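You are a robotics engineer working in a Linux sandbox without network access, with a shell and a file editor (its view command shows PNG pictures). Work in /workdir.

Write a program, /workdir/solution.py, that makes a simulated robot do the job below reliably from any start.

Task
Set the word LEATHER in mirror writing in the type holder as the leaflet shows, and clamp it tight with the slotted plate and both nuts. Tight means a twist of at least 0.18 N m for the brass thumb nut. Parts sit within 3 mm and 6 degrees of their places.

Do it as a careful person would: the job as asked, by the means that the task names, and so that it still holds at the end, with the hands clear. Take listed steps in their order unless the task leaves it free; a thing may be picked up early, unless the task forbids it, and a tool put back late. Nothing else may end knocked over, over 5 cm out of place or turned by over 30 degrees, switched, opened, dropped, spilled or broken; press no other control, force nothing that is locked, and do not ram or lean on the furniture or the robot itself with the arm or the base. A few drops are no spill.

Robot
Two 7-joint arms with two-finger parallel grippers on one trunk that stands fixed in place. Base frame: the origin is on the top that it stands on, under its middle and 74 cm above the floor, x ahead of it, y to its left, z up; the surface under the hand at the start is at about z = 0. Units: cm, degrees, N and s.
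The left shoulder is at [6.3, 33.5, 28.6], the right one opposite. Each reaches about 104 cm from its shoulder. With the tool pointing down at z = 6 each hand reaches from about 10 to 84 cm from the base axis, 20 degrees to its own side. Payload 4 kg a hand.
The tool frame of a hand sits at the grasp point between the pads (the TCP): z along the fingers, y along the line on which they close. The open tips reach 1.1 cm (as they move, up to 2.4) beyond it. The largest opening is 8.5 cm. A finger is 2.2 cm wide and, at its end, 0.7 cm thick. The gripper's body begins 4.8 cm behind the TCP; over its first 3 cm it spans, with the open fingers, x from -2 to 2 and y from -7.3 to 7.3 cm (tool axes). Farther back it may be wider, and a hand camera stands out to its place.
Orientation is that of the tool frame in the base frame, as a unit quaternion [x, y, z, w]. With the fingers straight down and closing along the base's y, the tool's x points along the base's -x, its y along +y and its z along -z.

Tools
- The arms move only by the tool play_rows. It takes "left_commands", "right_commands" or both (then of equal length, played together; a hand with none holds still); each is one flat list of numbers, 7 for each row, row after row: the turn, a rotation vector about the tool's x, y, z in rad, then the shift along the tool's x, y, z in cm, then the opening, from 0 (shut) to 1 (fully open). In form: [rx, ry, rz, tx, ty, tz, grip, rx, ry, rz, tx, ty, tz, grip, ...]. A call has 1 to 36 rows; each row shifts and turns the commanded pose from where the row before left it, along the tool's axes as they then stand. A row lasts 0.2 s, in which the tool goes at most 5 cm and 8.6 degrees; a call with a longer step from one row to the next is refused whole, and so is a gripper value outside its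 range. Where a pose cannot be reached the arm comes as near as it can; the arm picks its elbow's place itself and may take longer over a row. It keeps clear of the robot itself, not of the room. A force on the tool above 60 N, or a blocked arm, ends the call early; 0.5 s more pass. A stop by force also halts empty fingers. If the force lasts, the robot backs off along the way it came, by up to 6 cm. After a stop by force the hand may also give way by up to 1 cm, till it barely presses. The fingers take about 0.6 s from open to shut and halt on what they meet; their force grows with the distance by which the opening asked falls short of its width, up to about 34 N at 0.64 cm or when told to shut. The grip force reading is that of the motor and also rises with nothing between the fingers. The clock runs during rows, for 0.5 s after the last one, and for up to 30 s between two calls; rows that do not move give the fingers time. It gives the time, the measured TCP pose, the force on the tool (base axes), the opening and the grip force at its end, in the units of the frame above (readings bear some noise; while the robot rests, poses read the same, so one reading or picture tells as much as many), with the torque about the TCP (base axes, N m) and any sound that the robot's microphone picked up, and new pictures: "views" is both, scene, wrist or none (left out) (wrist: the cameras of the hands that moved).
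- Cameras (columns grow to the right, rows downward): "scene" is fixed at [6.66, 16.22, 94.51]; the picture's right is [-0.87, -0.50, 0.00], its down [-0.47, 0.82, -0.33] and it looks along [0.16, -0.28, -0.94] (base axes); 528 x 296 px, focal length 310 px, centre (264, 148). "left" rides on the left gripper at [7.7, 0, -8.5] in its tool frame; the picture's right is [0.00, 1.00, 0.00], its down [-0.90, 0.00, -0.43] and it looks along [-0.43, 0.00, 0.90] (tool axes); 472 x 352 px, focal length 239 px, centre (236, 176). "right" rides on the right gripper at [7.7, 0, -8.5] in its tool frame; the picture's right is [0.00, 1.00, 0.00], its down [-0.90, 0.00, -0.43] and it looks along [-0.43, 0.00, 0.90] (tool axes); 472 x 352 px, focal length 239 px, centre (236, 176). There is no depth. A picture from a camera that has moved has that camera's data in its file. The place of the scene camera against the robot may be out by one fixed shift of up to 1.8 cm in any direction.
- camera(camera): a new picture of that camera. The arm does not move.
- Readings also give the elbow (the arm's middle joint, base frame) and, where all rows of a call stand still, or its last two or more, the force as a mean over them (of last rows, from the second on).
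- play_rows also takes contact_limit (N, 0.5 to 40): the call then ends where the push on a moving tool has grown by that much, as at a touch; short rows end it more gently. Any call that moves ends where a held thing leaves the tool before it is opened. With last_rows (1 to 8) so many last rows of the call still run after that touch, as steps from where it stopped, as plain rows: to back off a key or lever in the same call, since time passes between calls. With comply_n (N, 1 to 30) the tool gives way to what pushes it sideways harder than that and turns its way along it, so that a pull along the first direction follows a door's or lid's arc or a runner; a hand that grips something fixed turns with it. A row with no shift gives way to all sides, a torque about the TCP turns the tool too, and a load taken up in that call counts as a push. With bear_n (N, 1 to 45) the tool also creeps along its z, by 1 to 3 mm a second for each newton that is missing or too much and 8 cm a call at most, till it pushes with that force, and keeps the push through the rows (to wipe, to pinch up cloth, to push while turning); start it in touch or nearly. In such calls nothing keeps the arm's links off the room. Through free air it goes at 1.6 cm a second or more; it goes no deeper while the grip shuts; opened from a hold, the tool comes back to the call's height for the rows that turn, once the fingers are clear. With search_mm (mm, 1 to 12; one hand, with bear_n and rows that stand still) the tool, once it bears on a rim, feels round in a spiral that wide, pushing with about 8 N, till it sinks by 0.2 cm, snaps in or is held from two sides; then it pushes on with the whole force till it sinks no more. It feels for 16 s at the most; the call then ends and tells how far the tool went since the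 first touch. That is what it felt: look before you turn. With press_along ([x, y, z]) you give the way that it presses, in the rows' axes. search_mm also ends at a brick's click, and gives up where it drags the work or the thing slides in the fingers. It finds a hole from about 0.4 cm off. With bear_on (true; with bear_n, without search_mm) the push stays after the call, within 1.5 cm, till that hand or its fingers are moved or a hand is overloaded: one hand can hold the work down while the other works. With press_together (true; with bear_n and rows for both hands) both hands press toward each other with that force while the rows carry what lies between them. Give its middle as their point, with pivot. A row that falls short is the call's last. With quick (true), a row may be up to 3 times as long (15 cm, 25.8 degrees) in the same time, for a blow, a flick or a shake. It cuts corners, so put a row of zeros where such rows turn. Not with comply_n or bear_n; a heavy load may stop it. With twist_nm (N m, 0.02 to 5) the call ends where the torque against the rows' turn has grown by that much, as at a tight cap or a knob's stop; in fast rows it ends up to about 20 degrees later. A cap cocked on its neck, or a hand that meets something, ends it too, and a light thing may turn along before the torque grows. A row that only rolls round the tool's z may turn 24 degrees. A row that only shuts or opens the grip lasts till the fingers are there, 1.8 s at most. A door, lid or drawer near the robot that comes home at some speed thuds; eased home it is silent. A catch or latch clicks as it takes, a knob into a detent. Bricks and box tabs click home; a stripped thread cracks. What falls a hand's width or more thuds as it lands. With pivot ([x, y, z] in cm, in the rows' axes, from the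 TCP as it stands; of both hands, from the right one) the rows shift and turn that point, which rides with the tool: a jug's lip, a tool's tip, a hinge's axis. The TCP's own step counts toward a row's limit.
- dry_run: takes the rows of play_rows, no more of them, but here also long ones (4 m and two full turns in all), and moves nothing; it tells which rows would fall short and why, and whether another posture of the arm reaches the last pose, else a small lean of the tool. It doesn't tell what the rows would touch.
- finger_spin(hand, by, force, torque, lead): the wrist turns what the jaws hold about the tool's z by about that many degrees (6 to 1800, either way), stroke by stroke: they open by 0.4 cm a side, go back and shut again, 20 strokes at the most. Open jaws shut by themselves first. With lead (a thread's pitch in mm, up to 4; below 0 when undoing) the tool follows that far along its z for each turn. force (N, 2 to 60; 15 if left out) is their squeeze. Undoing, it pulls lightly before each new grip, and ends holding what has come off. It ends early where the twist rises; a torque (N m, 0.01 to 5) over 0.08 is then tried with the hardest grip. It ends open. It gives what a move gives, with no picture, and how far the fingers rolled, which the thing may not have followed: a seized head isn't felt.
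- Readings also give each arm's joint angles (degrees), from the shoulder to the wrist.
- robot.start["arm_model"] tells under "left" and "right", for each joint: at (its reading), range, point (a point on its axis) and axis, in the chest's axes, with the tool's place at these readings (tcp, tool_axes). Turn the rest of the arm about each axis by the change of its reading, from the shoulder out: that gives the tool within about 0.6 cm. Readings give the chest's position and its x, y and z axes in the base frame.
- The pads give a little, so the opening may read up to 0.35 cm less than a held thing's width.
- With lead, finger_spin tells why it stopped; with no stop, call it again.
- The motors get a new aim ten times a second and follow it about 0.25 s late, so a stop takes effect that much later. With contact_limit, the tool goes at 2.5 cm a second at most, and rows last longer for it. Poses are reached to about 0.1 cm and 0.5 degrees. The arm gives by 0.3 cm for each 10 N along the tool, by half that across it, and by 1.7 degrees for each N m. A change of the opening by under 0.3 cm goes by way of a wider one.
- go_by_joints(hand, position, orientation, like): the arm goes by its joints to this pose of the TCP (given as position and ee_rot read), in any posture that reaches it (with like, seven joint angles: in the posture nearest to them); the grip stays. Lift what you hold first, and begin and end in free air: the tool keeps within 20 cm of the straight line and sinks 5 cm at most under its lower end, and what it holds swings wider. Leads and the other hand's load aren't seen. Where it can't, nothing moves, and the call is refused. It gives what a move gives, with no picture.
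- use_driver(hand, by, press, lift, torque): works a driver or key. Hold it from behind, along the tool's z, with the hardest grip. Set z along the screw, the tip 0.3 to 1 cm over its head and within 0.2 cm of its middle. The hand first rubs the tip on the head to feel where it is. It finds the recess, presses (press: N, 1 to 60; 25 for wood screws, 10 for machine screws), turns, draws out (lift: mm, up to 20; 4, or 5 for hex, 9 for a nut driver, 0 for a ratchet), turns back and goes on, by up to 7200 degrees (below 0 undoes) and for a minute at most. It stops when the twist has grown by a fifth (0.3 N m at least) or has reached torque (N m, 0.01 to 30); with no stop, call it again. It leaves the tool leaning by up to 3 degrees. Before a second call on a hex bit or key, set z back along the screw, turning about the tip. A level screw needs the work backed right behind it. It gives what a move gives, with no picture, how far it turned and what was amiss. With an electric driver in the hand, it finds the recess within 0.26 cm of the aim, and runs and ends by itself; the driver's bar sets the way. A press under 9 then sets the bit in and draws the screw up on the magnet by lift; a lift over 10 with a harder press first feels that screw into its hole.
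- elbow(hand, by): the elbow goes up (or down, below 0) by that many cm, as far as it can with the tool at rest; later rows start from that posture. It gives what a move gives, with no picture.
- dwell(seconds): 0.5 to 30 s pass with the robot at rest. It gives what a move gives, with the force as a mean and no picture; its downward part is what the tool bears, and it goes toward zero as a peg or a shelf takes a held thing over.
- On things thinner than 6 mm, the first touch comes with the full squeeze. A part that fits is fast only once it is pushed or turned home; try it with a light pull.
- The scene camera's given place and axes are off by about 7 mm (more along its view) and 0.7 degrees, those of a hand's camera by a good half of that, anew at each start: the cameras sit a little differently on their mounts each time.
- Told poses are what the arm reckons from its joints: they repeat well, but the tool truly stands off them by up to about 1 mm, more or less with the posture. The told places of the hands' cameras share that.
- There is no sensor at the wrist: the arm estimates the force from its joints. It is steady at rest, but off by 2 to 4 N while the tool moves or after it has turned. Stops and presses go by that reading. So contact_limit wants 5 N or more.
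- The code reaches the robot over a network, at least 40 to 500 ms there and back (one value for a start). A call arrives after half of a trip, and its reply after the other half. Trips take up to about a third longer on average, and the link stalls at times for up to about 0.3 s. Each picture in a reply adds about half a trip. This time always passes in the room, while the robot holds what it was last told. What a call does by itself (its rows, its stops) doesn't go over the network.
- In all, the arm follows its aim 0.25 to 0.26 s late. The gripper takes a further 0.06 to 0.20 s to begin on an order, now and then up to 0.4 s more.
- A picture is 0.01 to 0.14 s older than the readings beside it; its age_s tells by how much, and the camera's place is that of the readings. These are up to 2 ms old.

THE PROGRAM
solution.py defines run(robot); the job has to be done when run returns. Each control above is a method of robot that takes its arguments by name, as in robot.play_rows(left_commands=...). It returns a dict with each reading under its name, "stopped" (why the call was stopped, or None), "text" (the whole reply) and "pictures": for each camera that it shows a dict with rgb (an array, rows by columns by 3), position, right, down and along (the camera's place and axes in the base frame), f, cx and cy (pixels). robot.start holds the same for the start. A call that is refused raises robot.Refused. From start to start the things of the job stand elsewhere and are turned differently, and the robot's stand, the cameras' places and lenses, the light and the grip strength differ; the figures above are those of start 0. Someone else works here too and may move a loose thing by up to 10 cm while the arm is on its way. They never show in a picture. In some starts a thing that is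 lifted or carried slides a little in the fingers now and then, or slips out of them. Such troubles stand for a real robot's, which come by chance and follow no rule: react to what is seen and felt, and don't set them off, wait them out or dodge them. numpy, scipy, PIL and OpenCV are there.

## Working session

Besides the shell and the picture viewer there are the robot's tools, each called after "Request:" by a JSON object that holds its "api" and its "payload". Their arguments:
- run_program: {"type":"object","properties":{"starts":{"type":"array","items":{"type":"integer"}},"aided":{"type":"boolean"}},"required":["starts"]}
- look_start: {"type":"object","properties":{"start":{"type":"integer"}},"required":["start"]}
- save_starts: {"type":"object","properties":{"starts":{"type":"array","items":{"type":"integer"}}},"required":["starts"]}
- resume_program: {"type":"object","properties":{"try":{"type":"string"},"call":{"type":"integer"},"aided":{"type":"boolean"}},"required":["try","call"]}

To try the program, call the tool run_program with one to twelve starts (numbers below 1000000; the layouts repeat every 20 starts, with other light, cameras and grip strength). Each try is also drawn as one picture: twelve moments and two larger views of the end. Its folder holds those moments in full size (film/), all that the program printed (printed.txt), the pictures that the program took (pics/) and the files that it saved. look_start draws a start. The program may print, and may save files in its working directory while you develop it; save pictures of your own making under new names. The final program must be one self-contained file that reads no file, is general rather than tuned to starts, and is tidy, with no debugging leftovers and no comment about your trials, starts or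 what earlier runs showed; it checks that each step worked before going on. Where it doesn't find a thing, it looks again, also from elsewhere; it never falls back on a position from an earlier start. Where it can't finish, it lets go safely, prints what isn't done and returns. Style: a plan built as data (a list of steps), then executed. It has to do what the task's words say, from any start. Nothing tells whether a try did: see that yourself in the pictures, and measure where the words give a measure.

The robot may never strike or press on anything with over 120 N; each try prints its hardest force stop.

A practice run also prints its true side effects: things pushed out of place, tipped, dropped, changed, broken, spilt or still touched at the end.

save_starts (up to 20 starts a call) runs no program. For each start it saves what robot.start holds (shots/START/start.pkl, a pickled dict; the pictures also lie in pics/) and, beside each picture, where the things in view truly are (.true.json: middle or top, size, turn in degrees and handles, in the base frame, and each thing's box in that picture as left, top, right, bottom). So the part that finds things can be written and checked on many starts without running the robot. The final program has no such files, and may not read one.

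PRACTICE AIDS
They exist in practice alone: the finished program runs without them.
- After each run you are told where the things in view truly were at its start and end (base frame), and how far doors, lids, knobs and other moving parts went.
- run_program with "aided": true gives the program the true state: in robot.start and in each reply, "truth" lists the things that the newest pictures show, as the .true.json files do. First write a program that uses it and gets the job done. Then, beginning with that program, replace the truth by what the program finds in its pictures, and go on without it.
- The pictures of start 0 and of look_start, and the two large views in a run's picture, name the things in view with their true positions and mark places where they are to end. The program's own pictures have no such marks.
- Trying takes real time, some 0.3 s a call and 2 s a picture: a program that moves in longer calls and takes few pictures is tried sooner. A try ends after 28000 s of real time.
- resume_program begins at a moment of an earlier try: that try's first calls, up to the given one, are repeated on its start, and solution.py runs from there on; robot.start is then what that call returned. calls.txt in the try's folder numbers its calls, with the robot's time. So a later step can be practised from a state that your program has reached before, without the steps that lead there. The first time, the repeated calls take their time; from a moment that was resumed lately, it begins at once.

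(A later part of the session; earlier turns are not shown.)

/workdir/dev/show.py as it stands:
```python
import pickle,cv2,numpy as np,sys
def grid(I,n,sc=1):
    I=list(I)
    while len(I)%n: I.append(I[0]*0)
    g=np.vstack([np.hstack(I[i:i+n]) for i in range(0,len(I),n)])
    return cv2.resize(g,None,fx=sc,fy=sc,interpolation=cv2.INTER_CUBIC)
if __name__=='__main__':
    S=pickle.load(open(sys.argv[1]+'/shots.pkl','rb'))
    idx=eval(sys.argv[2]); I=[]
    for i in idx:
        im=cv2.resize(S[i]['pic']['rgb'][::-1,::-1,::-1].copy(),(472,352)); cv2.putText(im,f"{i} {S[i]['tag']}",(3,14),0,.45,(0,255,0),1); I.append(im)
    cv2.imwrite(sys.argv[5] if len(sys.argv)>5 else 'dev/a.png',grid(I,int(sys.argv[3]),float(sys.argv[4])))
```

```bash
cd /workdir && python3 dev/show.py runs/007_start32 "[0,1,2,4,6,7,8,9,10,12,19,21]" 4 1 dev/a.png
```

```text
(no output)
```

View /workdir/dev/a.png

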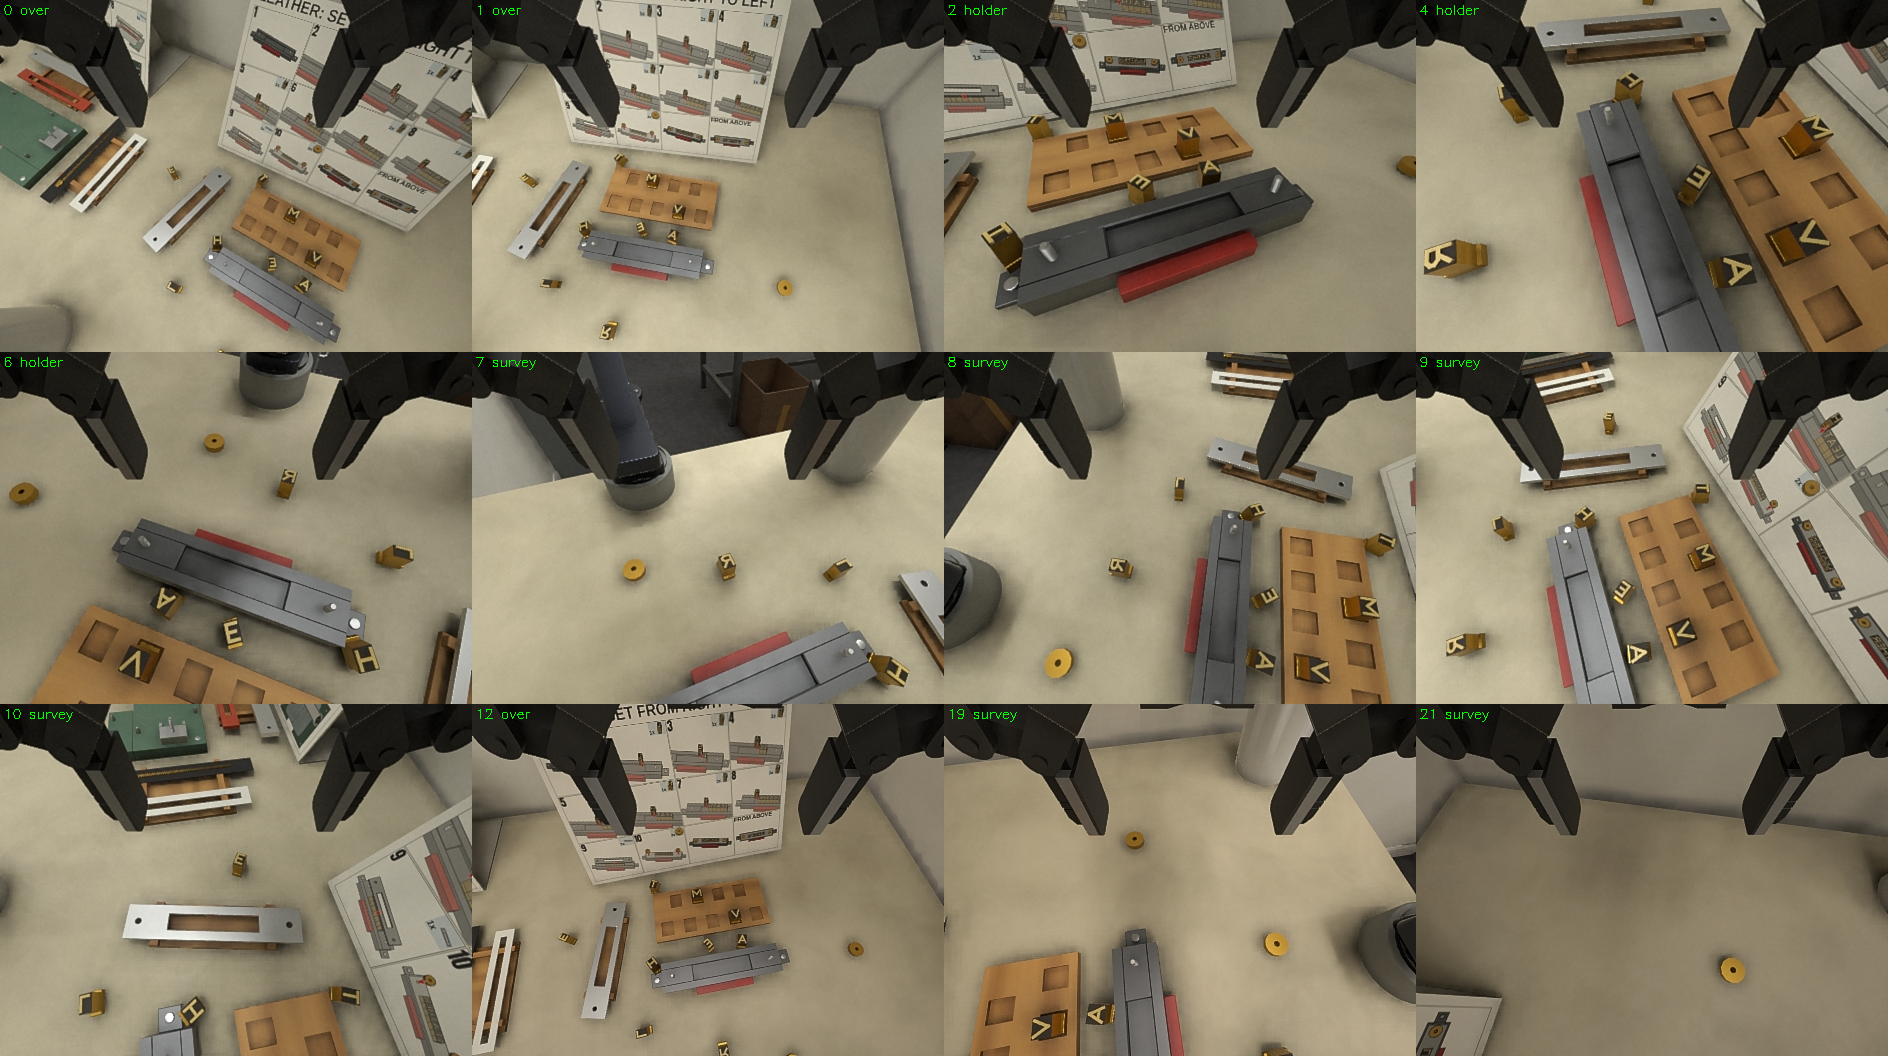

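```bash
cd /workdir && ls -la . dev runs && cat dev/base1.py && cat dev/met.py
```

```text
.:
total 40
drwxr-xr-x  7 agent agent 4096 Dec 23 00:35 .
drwxr-xr-x 22 root  root  4096 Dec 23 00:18 ..
drwxr-xr-x  2 agent agent 4096 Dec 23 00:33 dev
drwxr-xr-x  2 agent agent 4096 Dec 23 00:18 pics
drwxr-xr-x 21 agent agent 4096 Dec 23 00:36 runs
drwxr-xr-x 22 agent agent 4096 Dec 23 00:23 shots
-rw-r--r--  1 agent agent 5255 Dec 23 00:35 solution.py
drwxr-xr-x  3 agent agent 4096 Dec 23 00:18 start0

dev:
total 11712
drwxr-xr-x 2 agent agent    4096 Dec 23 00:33 .
drwxr-xr-x 7 agent agent    4096 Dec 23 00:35 ..
-rw-r--r-- 1 agent agent 2797407 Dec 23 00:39 a.png
-rw-r--r-- 1 agent agent 1581858 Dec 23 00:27 b.png
-rw-r--r-- 1 agent agent    2125 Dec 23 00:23 base0.py
-rw-r--r-- 1 agent agent    3556 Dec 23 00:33 base1.py
-rw-r--r-- 1 agent agent 2599281 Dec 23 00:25 c.png
-rw-r--r-- 1 agent agent    3399 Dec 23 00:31 cal004.pkl
-rw-r--r-- 1 agent agent 2445376 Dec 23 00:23 m0.png
-rw-r--r-- 1 agent agent 2508751 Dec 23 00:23 m1.png
-rw-r--r-- 1 agent agent    1780 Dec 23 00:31 met.py
-rw-r--r-- 1 agent agent     940 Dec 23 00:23 mont.py
-rw-r--r-- 1 agent agent     634 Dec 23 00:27 show.py
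-rw-r--r-- 1 agent agent    1006 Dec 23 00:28 t1.py
-rw-r--r-- 1 agent agent    5716 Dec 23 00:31 t2.py
-rw-r--r-- 1 agent agent    1606 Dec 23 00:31 t3.py

runs:
total 84
drwxr-xr-x 21 agent agent 4096 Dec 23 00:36 .
drwxr-xr-x  7 agent agent 4096 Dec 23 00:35 ..
drwxr-xr-x  3 agent agent 4096 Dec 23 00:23 002_start1
drwxr-xr-x  4 agent agent 4096 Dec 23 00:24 003_start16
drwxr-xr-x  4 agent agent 4096 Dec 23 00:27 004_start16
drwxr-xr-x  4 agent agent 4096 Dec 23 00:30 005_start16
drwxr-xr-x  4 agent agent 4096 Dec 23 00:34 006_start0
drwxr-xr-x  4 agent agent 4096 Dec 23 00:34 006_start4
drwxr-xr-x  4 agent agent 4096 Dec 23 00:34 006_start7
drwxr-xr-x  4 agent agent 4096 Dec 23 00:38 007_start20
drwxr-xr-x  4 agent agent 4096 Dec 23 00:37 007_start21
drwxr-xr-x  4 agent agent 4096 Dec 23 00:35 007_start22
drwxr-xr-x  4 agent agent 4096 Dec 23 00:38 007_start24
drwxr-xr-x  4 agent agent 4096 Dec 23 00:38 007_start26
drwxr-xr-x  4 agent agent 4096 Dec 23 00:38 007_start27
drwxr-xr-x  4 agent agent 4096 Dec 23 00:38 007_start31
drwxr-xr-x  4 agent agent 4096 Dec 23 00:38 007_start32
drwxr-xr-x  4 agent agent 4096 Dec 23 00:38 007_start35
drwxr-xr-x  4 agent agent 4096 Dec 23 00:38 007_start37
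drwxr-xr-x  4 agent agent 4096 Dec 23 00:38 007_start38
drwxr-xr-x  4 agent agent 4096 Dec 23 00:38 007_start39
import numpy as np, cv2, pickle, json
from scipy.spatial.transform import Rotation as Rot
np.set_printoptions(precision=2,suppress=True,linewidth=200)
DOWN=np.diag([-1.,1,-1])
def rot(v): return Rot.from_rotvec(v,degrees=True).as_matrix()
def rotvec(R): return Rot.from_matrix(R).as_rotvec(degrees=True)
def Rz(a): return rot([0,0,a])
CAM_R=Rot.from_euler('ZYX',[90,0,-25.5],degrees=True).as_matrix(); CAM_P=np.array([7.69,0,-8.48])
def down(yaw,pitch=0): return Rz(yaw)@rot([0,-pitch,0])@DOWN
class Arm:
    def __init__(s,robot,h,shots):
        s.r=robot; s.h=h; s.shots=shots; s.grip=1.; s.last=robot.start
        s.model=robot.start['arm_model'][h]; s.foot=np.array(s.model['point'][0][:2])
        s.sync(robot.start['pictures'][h])
    def sync(s,p):
        s.R=Rot.from_matrix(np.c_[p['right'],p['down'],p['along']]@CAM_R.T).as_matrix(); s.p=p['position']-s.R@CAM_P
    def polar(s,p,R):
        d=p[:2]-s.foot; az=np.degrees(np.arctan2(d[1],d[0]))
        ax=np.cross([0,0,-1],R[:,2]); n=np.linalg.norm(ax); tilt=ax/max(n,1e-9)*np.degrees(np.arctan2(n,-R[2,2]))
        F=rot(-tilt)@R@DOWN; yaw=np.degrees(np.arctan2(F[1,0],F[0,0]))
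        return np.array([np.hypot(*d),az,p[2],(yaw-az)%360,*tilt[:2]])
    def cart(s,c):
        return np.r_[s.foot+c[0]*Rz(c[1])[:2,0],c[2]],rot([*c[4:],0])@down(c[1]+c[3])
    def roll(s):
        q7=s.last[s.h+'_joint angles'][6]
        return 180-q7 if s.h=='left' else 180+q7
    def path(s,p,R):
        a,b=s.polar(s.p,s.R),s.polar(p,R); a[3]+=360*round((s.roll()-a[3])/360)
        n=1
        while True:
            W=[s.cart(a+(b-a)*t) for t in np.linspace(0,1,n+1)]
            k=max([abs(b[3]+b[1]-a[3]-a[1])/n/8.3]+[max(np.linalg.norm(u[0]-v[0])/4.8,np.linalg.norm(rotvec(u[1].T@v[1]))/8.3) for u,v in zip(W,W[1:])])
            if k<=1: return W[1:]
            n=int(np.ceil(n*k))
    def rows(s,W):
        W=[(s.p,s.R)]+W
        return [[*np.radians(rotvec(u[1].T@v[1])),*(u[1].T@(v[0]-u[0])),s.grip] for u,v in zip(W,W[1:])]
    def go(s,p,R,tag=None,**kw):
        p=np.array(p,float)
        W=s.path(p+[0,0,.3],R)+[(p,R)]*2 if tag else s.path(p,R)
        rows=s.rows(W); h=s.h
        for i in range(0,len(rows),36):
            r=s.r.play_rows(**{h+'_commands':[float(v) for row in rows[i:i+36] for v in row]},views='wrist' if tag and i+36>=len(rows) else 'none',**kw); s.last=r
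            if r['stopped']: print('STOP',r['stopped']); break
        s.p,s.R=p,R
        if tag or r['stopped']:
            r2=r if h in r['pictures'] else s.r.camera(camera=h)
            s.sync(r2['pictures'][h]); s.shots.append(dict(pic=r2['pictures'][h],tag=tag,hand=h,truth=r2.get('truth'),w=r[h+'_grip_width']))
        extra=[l for l in r['text'].split('\n') if not l.startswith(('left_','right_','time','chest')) and 'allow a turn' not in l]
        print(h,tag,p,'err',s.p-p,rotvec(s.R@R.T),'q',np.round(r[h+'_joint angles']),'elb',np.round(r[h+'_elbow']),'t',r['time'],extra)
        return r
    def fk(s,q):
        m=s.model; R=np.eye(3); t=np.zeros(3); pts=[]
        for a,pt,ax,at in zip(q,m['point'],m['axis'],m['at']):
            pt=np.array(pt); pts.append(R@pt+t); Q=rot(np.array(ax)*(a-at)); t=t+R@(pt-Q@pt); R=R@Q
        return R@m['tcp']+t+s.r.start['chest position'],R@np.array(m['tool_axes']).T
    def upright(s,p,R):
        from scipy.optimize import least_squares
        c=s.polar(p,R); sg=-1 if s.h=='left' else 1
        def f(q):
            P,Q=s.fk(q); return np.r_[P-p,rotvec(Q@R.T),q[2]*.1]
        return least_squares(f,[sg*c[1],20,0,100,0,60,sg*(c[3]-180)]).x
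import pickle,cv2,numpy as np
from scipy.spatial.transform import Rotation as Rot
from scipy.optimize import least_squares
from scipy.ndimage import map_coordinates
from show import grid
np.set_printoptions(precision=3,suppress=True,linewidth=160)
def Rz(a): return Rot.from_euler('z',a,degrees=True).as_matrix()
def cam(p,cal,dv=np.zeros(6)):
    C=np.c_[p['right'],p['down'],p['along']]
    return p['position']+C@cal[:3]+dv[:3], Rot.from_rotvec(np.radians(dv[3:6])).as_matrix()@C@Rot.from_rotvec(np.radians(cal[3:6])).as_matrix()
def proj(p,X,cal,dv=np.zeros(6)):
    P,C=cam(p,cal,dv); q=(X-P)@C; u=q[...,:2]/q[...,2:]
    u=u*(1+cal[6]/100+cal[7]/100*(u**2).sum(-1,keepdims=True))
    return u*p['f']+[p['cx']-.5,p['cy']-.5]
def samp(im,u):
    s=u.shape[:-1]; u=u.reshape(s[0],-1,2).astype(np.float32)
    return cv2.remap(im.astype(np.float32),u[...,0],u[...,1],cv2.INTER_CUBIC).reshape(*s,-1)
def ortho(p,cal,dv,o,ex,ey,nx,ny,res):
    a,b=np.meshgrid((np.arange(nx)-(nx-1)/2)*res,(np.arange(ny)-(ny-1)/2)*res)
    X=np.array(o)+a[...,None]*np.array(ex)+b[...,None]*np.array(ey)
    return samp(p['rgb'],proj(p,X,cal,dv)).clip(0,255).astype(np.uint8)[...,::-1].copy()
def search(p,u,t,rng):
    n=np.c_[-t[:,1],t[:,0]]; s=np.arange(-rng-.5,rng+.51,.25)
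    U=u[:,None,None]+s[None,:,None,None]*n[:,None,None]+np.array([-1,0,1])[None,None,:,None]*t[:,None,None]
    pr=samp(p['rgb'],U).mean(2); pr=pr@np.array([[.3],[.59],[.11]])
    g=np.linalg.norm(pr[:,4:]-pr[:,:-4],axis=2); s=s[2:-2]
    k=(g*np.exp(-.5*(s/rng)**2)*np.pad((g[:,1:-1]>=g[:,2:])&(g[:,1:-1]>=g[:,:-2]),((0,0),(1,1)))).argmax(1)
    pk=g[np.arange(len(k)),k]
    w=np.clip(g-.4*pk[:,None],0,None)*(abs(s[None]-s[k][:,None])<1.01)
    d=(w*s).sum(1)/(w.sum(1)+1e-9)
    return u+d[:,None]*n,n,(k>0)&(pk>7)
```

```bash
cd /workdir && cat solution.py && cat dev/t2.py && cat dev/show.py dev/mont.py
```

```text
import numpy as np, cv2, pickle, json
from scipy.spatial.transform import Rotation as Rot
np.set_printoptions(precision=2,suppress=True,linewidth=200)
DOWN=np.diag([-1.,1,-1])
def rot(v): return Rot.from_rotvec(v,degrees=True).as_matrix()
def rotvec(R): return Rot.from_matrix(R).as_rotvec(degrees=True)
def Rz(a): return rot([0,0,a])
CAM_R=Rot.from_euler('ZYX',[90,0,-25.5],degrees=True).as_matrix(); CAM_P=np.array([7.69,0,-8.48])
def down(yaw,pitch=0): return Rz(yaw)@rot([0,-pitch,0])@DOWN
class Arm:
    def __init__(s,robot,h,shots):
        s.r=robot; s.h=h; s.shots=shots; s.grip=1.; s.last=robot.start
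        s.model=robot.start['arm_model'][h]; s.foot=np.array(s.model['point'][0][:2])
        s.sync(robot.start['pictures'][h])
    def sync(s,p):
        s.R=Rot.from_matrix(np.c_[p['right'],p['down'],p['along']]@CAM_R.T).as_matrix(); s.p=p['position']-s.R@CAM_P
    def polar(s,p,R):
        d=p[:2]-s.foot; az=np.degrees(np.arctan2(d[1],d[0]))
        ax=np.cross([0,0,-1],R[:,2]); n=np.linalg.norm(ax); tilt=ax/max(n,1e-9)*np.degrees(np.arctan2(n,-R[2,2]))
        F=rot(-tilt)@R@DOWN; yaw=np.degrees(np.arctan2(F[1,0],F[0,0]))
        return np.array([np.hypot(*d),az,p[2],(yaw-az)%360,*tilt[:2]])
    def cart(s,c):
        return np.r_[s.foot+c[0]*Rz(c[1])[:2,0],c[2]],rot([*c[4:],0])@down(c[1]+c[3])
    def roll(s):
        q7=s.last[s.h+'_joint angles'][6]
        return 180-q7 if s.h=='left' else 180+q7
    def path(s,p,R):
        a,b=s.polar(s.p,s.R),s.polar(p,R); a[3]+=360*round((s.roll()-a[3])/360)
        n=1
        while True:
            W=[s.cart(a+(b-a)*t) for t in np.linspace(0,1,n+1)]
            k=max([abs(b[3]+b[1]-a[3]-a[1])/n/8.3]+[max(np.linalg.norm(u[0]-v[0])/4.8,np.linalg.norm(rotvec(u[1].T@v[1]))/8.3) for u,v in zip(W,W[1:])])
            if k<=1: return W[1:]
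            n=int(np.ceil(n*k))
    def rows(s,W):
        W=[(s.p,s.R)]+W
        return [[*np.radians(rotvec(u[1].T@v[1])),*(u[1].T@(v[0]-u[0])),s.grip] for u,v in zip(W,W[1:])]
    def go(s,p,R,tag=None,**kw):
        p=np.array(p,float)
        W=s.path(p+[0,0,.3],R)+[(p,R)]*2 if tag else s.path(p,R)
        rows=s.rows(W); h=s.h
        for i in range(0,len(rows),36):
            r=s.r.play_rows(**{h+'_commands':[float(v) for row in rows[i:i+36] for v in row]},views='wrist' if tag and i+36>=len(rows) else 'none',**kw); s.last=r
            if r['stopped']: print('STOP',r['stopped']); break
        s.p,s.R=p,R
        if tag or r['stopped']:
            r2=r if h in r['pictures'] else s.r.camera(camera=h)
            s.sync(r2['pictures'][h]); s.shots.append(dict(pic=r2['pictures'][h],tag=tag,hand=h,truth=r2.get('truth'),w=r[h+'_grip_width']))
        extra=[l for l in r['text'].split('\n') if not l.startswith(('left_','right_','time','chest')) and 'allow a turn' not in l]
        print(h,tag,p,'err',s.p-p,rotvec(s.R@R.T),'q',np.round(r[h+'_joint angles']),'elb',np.round(r[h+'_elbow']),'t',r['time'],extra)
        return r
    def fk(s,q):
        m=s.model; R=np.eye(3); t=np.zeros(3); pts=[]
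        for a,pt,ax,at in zip(q,m['point'],m['axis'],m['at']):
            pt=np.array(pt); pts.append(R@pt+t); Q=rot(np.array(ax)*(a-at)); t=t+R@(pt-Q@pt); R=R@Q
        return R@m['tcp']+t+s.r.start['chest position'],R@np.array(m['tool_axes']).T
    def upright(s,p,R):
        from scipy.optimize import least_squares
        c=s.polar(p,R); sg=-1 if s.h=='left' else 1
        def f(q):
            P,Q=s.fk(q); return np.r_[P-p,rotvec(Q@R.T),q[2]*.1]
        return least_squares(f,[sg*c[1],20,0,100,0,60,sg*(c[3]-180)]).x
def print(*a):
    with open('log.txt','a') as f: f.write(' '.join(str(x) for x in a)+'\n')
def run(robot):
    shots=[]; L=Arm(robot,'left',shots); R=Arm(robot,'right',shots)
    T={t['name']:t for t in robot.start['truth']}
    bx,by=T['type board']['centre'][:2]; O=np.array([round((bx-11.5)/5)*5,round((by+.5)/5)*5-.5,2.2])
    def parkpose(a):
        sg=1 if a.h=='left' else -1
        return np.array([52,30*sg,60.]),down(180-4*sg,-45)
    def park(a): a.go(*parkpose(a))
    def view(a,target,yaw,tilt,dist,tag,off=-12):
        Q=down(yaw,tilt); an=np.radians(25.5+off)
        a.go(np.array(target)-Q@np.array([-np.sin(an),0,np.cos(an)])*dist-Q@CAM_P,Q,tag)
    for a in(L,R):
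        p,Q=parkpose(a); q=a.upright(p,Q); print('like',q)
        try:
            r=robot.go_by_joints(hand=a.h,position=list(p),orientation=list(Rot.from_matrix(Q).as_quat()),like=list(q)); a.last=r
            print('joints',r[a.h+'_joint angles'],r[a.h+'_elbow'],r['time'],r['stopped']); a.p,a.R=p,Q
        except robot.Refused as e: print('refused',e); return
    for a,sg in((L,1),(R,-1)):
        a.go([34,14*sg,38],down(30*sg),'over')
        a.go([34,-6*sg,38],down(10*sg),'over')
        for yaw,tilt,dist in((-20,20,18),(20,0,26),(70,0,16),(130,20,19),(200,0,22)):
            view(a,O,yaw*sg,tilt,dist,'holder')
        a.go([20,3*sg,20],down(160*sg,10),'survey')
        a.go([24,8*sg,20],down(100*sg),'survey')
        a.go([38,8*sg,20],down(70*sg),'survey')
        a.go([38,25*sg,20],down(80*sg),'survey')
        park(a)
    r=robot.camera(camera='scene'); shots.append(dict(pic=r['pictures']['scene'],tag='scene',hand='scene',truth=r['truth']))
    pickle.dump(shots,open('shots.pkl','wb'))
from met import *
S=pickle.load(open('runs/004_start16/shots.pkl','rb'))
A=np.vstack([np.c_[s['pose'][1],np.eye(3)] for s in S]); y=np.hstack([s['pic']['position']-s['pose'][0] for s in S])
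x=np.linalg.lstsq(A,y,rcond=None)[0]; print(x,(A@x-y).std())
def line(a,b,n):
    a=np.array(a,float);b=np.array(b,float); t=(np.arange(n)+.5)/n; t=.04+.92*t
    return a+t[:,None]*(b-a), np.tile((b-a)/np.linalg.norm(b-a),(n,1))
def rect(x,y,z,nx,ny,cx=0,cy=0):
    return [line([cx-x,cy+s*y,z],[cx+x,cy+s*y,z],nx) for s in(-1,1)]+[line([cx+s*x,cy-y,z],[cx+s*x,cy+y,z],ny) for s in(-1,1)]
def circ(c,r,n):
    a=np.arange(n)*2*np.pi/n
    return np.array(c)+r*np.c_[np.cos(a),np.sin(a),0*a],np.c_[-np.sin(a),np.cos(a),0*a]
def sil(x,y,z0,z1,c,nx,ny,cx=0,cy=0,sides=(0,1,2,3)):
    E=[]
    for s in(-1,1):
        z=z0 if s*(c[1]-cy)>y else z1; E.append(line([cx-x,cy+s*y,z],[cx+x,cy+s*y,z],nx))
    for s in(-1,1):
        z=z0 if s*(c[0]-cx)>x else z1; E.append(line([cx+s*x,cy-y,z],[cx+s*x,cy+y,z],ny))
    return [E[i] for i in sides]
P=dict(px=30.8,py=21,pyaw=-7,pz=1.9,pw=2,sl=5.2,sw=1.05,hx=8.7,hr=.36,
 tx=43.2,ty=29,tyaw=67,tz=2.75,gx=.53,gw=.125,gy=0,gh=.75,fw=.8,fh=.9,fz=2.7,
 ox=29.95,oy=4.5,oyaw=-90,ol=10.5,ow=2.4,oz=2.3,o0=0,rl=5,ry=3.6,rz=1.2,sx=8.7,sr=.3,tl=12.5,tw=1.2,th=.5)
def model(name,P,c):
    if name=='p':
        E=rect(10,P['pw'],P['pz'],30,8)+rect(P['sl'],P['sw'],P['pz'],24,6)+[circ([s*P['hx'],0,P['pz']],P['hr'],12) for s in(-1,1)]
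        keep=[c[1]>-2,c[1]<2,c[0]>-10,c[0]<10]+[1]*6
        E=[e for e,k in zip(E,keep) if k]
    if name=='t':
        z=P['tz'];E=[]
        for s in(-1,1):
            E.append(line([s*(P['gx']+P['gw']),-.7,z],[s*(P['gx']+P['gw']),.7,z],10))
            E.append(line([-.3,P['gy']+s*P['gw'],z],[.3,P['gy']+s*P['gw'],z],8))
            for r in(-1,1):
                E.append(line([s*(P['gx']-P['gw']),r*.25,z],[s*(P['gx']-P['gw']),r*.75,z],5))
                E.append(line([s*P['gx']-.05,r*P['gh'],z],[s*P['gx']+.05,r*P['gh'],z],2))
            E.append(line([-.3,s*P['fh'],P['fz']],[.3,s*P['fh'],P['fz']],8))
            if s*c[0]>-2: E.append(line([s*P['fw'],-.9,P['fz']],[s*P['fw'],.9,P['fz']],8))
    if name=='o':
        E=[]
        for s in(-1,1):
            z=P['o0'] if s*c[1]>2.3 else P['oz']
            for r in(-1,1): E.append(line([r*6,s*P['ow'],z],[r*10,s*P['ow'],z],8))
            z=P['o0'] if s*c[0]>10.2 else P['oz']
            for r in(-1,1): E.append(line([s*P['ol'],r*1.5,z],[s*P['ol'],r*2.1,z],4))
        if c[1]>-3.0 or c[1]<-5: E.append(line([-4.8,-P['ry'],P['rz']],[4.8,-P['ry'],P['rz']],14))
        if c[1]<-5: E.append(line([-4.8,-P['ry'],P['o0']],[4.8,-P['ry'],P['o0']],14))
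        for s in(-1,1):
            if c[1]<1: z=P['o0'] if s*c[0]>5 else P['rz']; E.append(line([s*P['rl'],-2.7,z],[s*P['rl'],-3.4,z],4))
            d=c[:2]-[s*8.7,0]; d=d/np.linalg.norm(d)
            for r in(-1,1):
                q=np.array([s*P['sx'],0])+r*P['sr']*np.array([-d[1],d[0]]); E.append(line([*q,2.6],[*q,3.6],4))
            if s*c[0]>4:
                z=P['o0'] if s*c[0]>12.5 else P['th']; E.append(line([s*P['tl'],-1,z],[s*P['tl'],1,z],6))
                for r in(-1,1):
                    z=P['o0'] if r*c[1]>1.2 else P['th']; E.append(line([s*11.5,r*P['tw'],z],[s*12.3,r*P['tw'],z],4))
    return np.vstack([e[0] for e in E]),np.vstack([e[1] for e in E])
obs=[(i,'t') for i in range(4,10)]+[(i,'p') for i in(11,16,23,27,28,29,30,31,32)]+[(i,'o') for i in range(10,27)]
views=sorted({i for i,_ in obs}); keys=list(P)
cl={(i,n):Rz(P[n+'yaw']).T@(S[i]['pic']['position']-[P[n+'x'],P[n+'y'],0]) for i,n in obs}
med=np.percentile([s['pic']['rgb'].mean(2) for s in S],80,axis=0); fm=cv2.dilate((med<105).astype(np.uint8),np.ones((11,11)))
def unpack(x): return x[:8],dict(zip(keys,x[8:8+len(keys)])),dict(zip(views,x[8+len(keys):].reshape(-1,6)))
def pts(i,n,cal,P,dv,tan=False):
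    X,T=model(n,P,cl[i,n]); R=Rz(P[n+'yaw']); X=X@R.T+[P[n+'x'],P[n+'y'],0]
    u=proj(S[i]['pic'],X,cal,dv[i])
    if not tan: return u
    t=proj(S[i]['pic'],X+.01*T@R.T,cal,dv[i])-u
    return u,t/np.linalg.norm(t,axis=1,keepdims=True)
x=np.r_[np.zeros(8),[P[k] for k in keys],np.zeros(6*len(views))]; x0=x.copy(); x[:6]=[-.3,-.05,.8,.2,.44,0]
if __name__=='__main__':
  for it,rng in enumerate([5,4,3,3,2,2,2,1.5,1.5,1.5]):
    cal,P,dv=unpack(x); M=[]
    for i,n in obs:
        u,t=pts(i,n,cal,P,dv,True); m,nn,ok=search(S[i]['pic'],u,t,rng)
        ok&=(u>4).all(1)&(u<[467,347]).all(1); ok&=fm[u[:,1].clip(0,351).astype(int),u[:,0].clip(0,471).astype(int)]==0
        if n=='t' and it<4: ok[:]=False
        M.append((m,nn,ok))
    sig=np.r_[[.4]*6,[.001,.001] ,[1 if 'yaw' in k else .3 if k!='o0' else .01 for k in keys],np.tile(np.array([.05]*3+[.08]*3)*(1 if it>4 else .1),len(views))]
    def res(x,only=None):
        cal,P,dv=unpack(x)
        return [(((pts(i,n,cal,P,dv)-m)*nn).sum(1))[ok] if only in(None,i) else None for (i,n),(m,nn,ok) in zip(obs,M)]
    r0=res(x); r=np.hstack(r0); J=np.zeros((len(r),len(x)))
    for k in range(len(x)):
        d=x.copy(); d[k]+=1e-4; j=k-8-len(keys)
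        J[:,k]=(np.hstack([a if a is not None else b for a,b in zip(res(d,views[j//6] if j>=0 else None),r0)])-r)/1e-4
    dx=np.zeros(len(x))
    for _ in range(8):
        w=1/(1+((r+J@dx)/(.25*rng))**2)/.6**2
        H=J.T@(J*w[:,None])+np.diag(sig**-2.); dx=-np.linalg.solve(H,J.T@(w*r)+(x-x0)/sig**2)
    x+=dx; print(it,len(r),np.median(abs(r+J@dx)),x[:8])
  cal,P,dv=unpack(x); sd=np.sqrt(np.diag(np.linalg.inv(H)))
  print(sd[:8]); print({k:(round(P[k],3),round(s,3)) for k,s in zip(keys,sd[8:].tolist())}.__repr__().replace('np.float64',''))
  for i in views: print(i,dv[i])
  pickle.dump((cal,P,dv),open('dev/cal004.pkl','wb'))
import pickle,cv2,numpy as np,sys
def grid(I,n,sc=1):
    I=list(I)
    while len(I)%n: I.append(I[0]*0)
    g=np.vstack([np.hstack(I[i:i+n]) for i in range(0,len(I),n)])
    return cv2.resize(g,None,fx=sc,fy=sc,interpolation=cv2.INTER_CUBIC)
if __name__=='__main__':
    S=pickle.load(open(sys.argv[1]+'/shots.pkl','rb'))
    idx=eval(sys.argv[2]); I=[]
    for i in idx:
        im=cv2.resize(S[i]['pic']['rgb'][::-1,::-1,::-1].copy(),(472,352)); cv2.putText(im,f"{i} {S[i]['tag']}",(3,14),0,.45,(0,255,0),1); I.append(im)
    cv2.imwrite(sys.argv[5] if len(sys.argv)>5 else 'dev/a.png',grid(I,int(sys.argv[3]),float(sys.argv[4])))
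import pickle,cv2,numpy as np,json
ims=[]
for s in range(20):
    d=pickle.load(open(f'shots/{s}/start.pkl','rb'))
    p=d['pictures']['scene']
    im=p['rgb'][:,:,::-1].copy()
    print(s,p['position'],p['along'],p['f'],im.shape,d['pictures']['left']['f'],d['pictures']['left']['rgb'].shape,d['left_position'],d['right_position'],d['chest position'])
    im=cv2.resize(im,(528,296))
    cv2.putText(im,str(s),(5,20),0,.7,(0,255,0),2)
    ims.append(im)
for k in range(2):
    sub=ims[k*10:k*10+10]+[ims[0]*0]*2
    cv2.imwrite(f'dev/m{k}.png',np.vstack([np.hstack(sub[i*3:i*3+3]) for i in range(4)]))
for s in range(20):
    T={}
    for c in('scene','left','right'):
        for t in json.load(open(f'shots/{s}/pics/000_{c}.true.json'))['things']:
            T[(t['name'],tuple(t['centre']))]=t
    print(s,'; '.join(f"{t['name'].replace('letter ','').replace(' type','')} {t['centre']} {t['yaw']:.0f}/{t['tilt']}" for t in T.values()))
```

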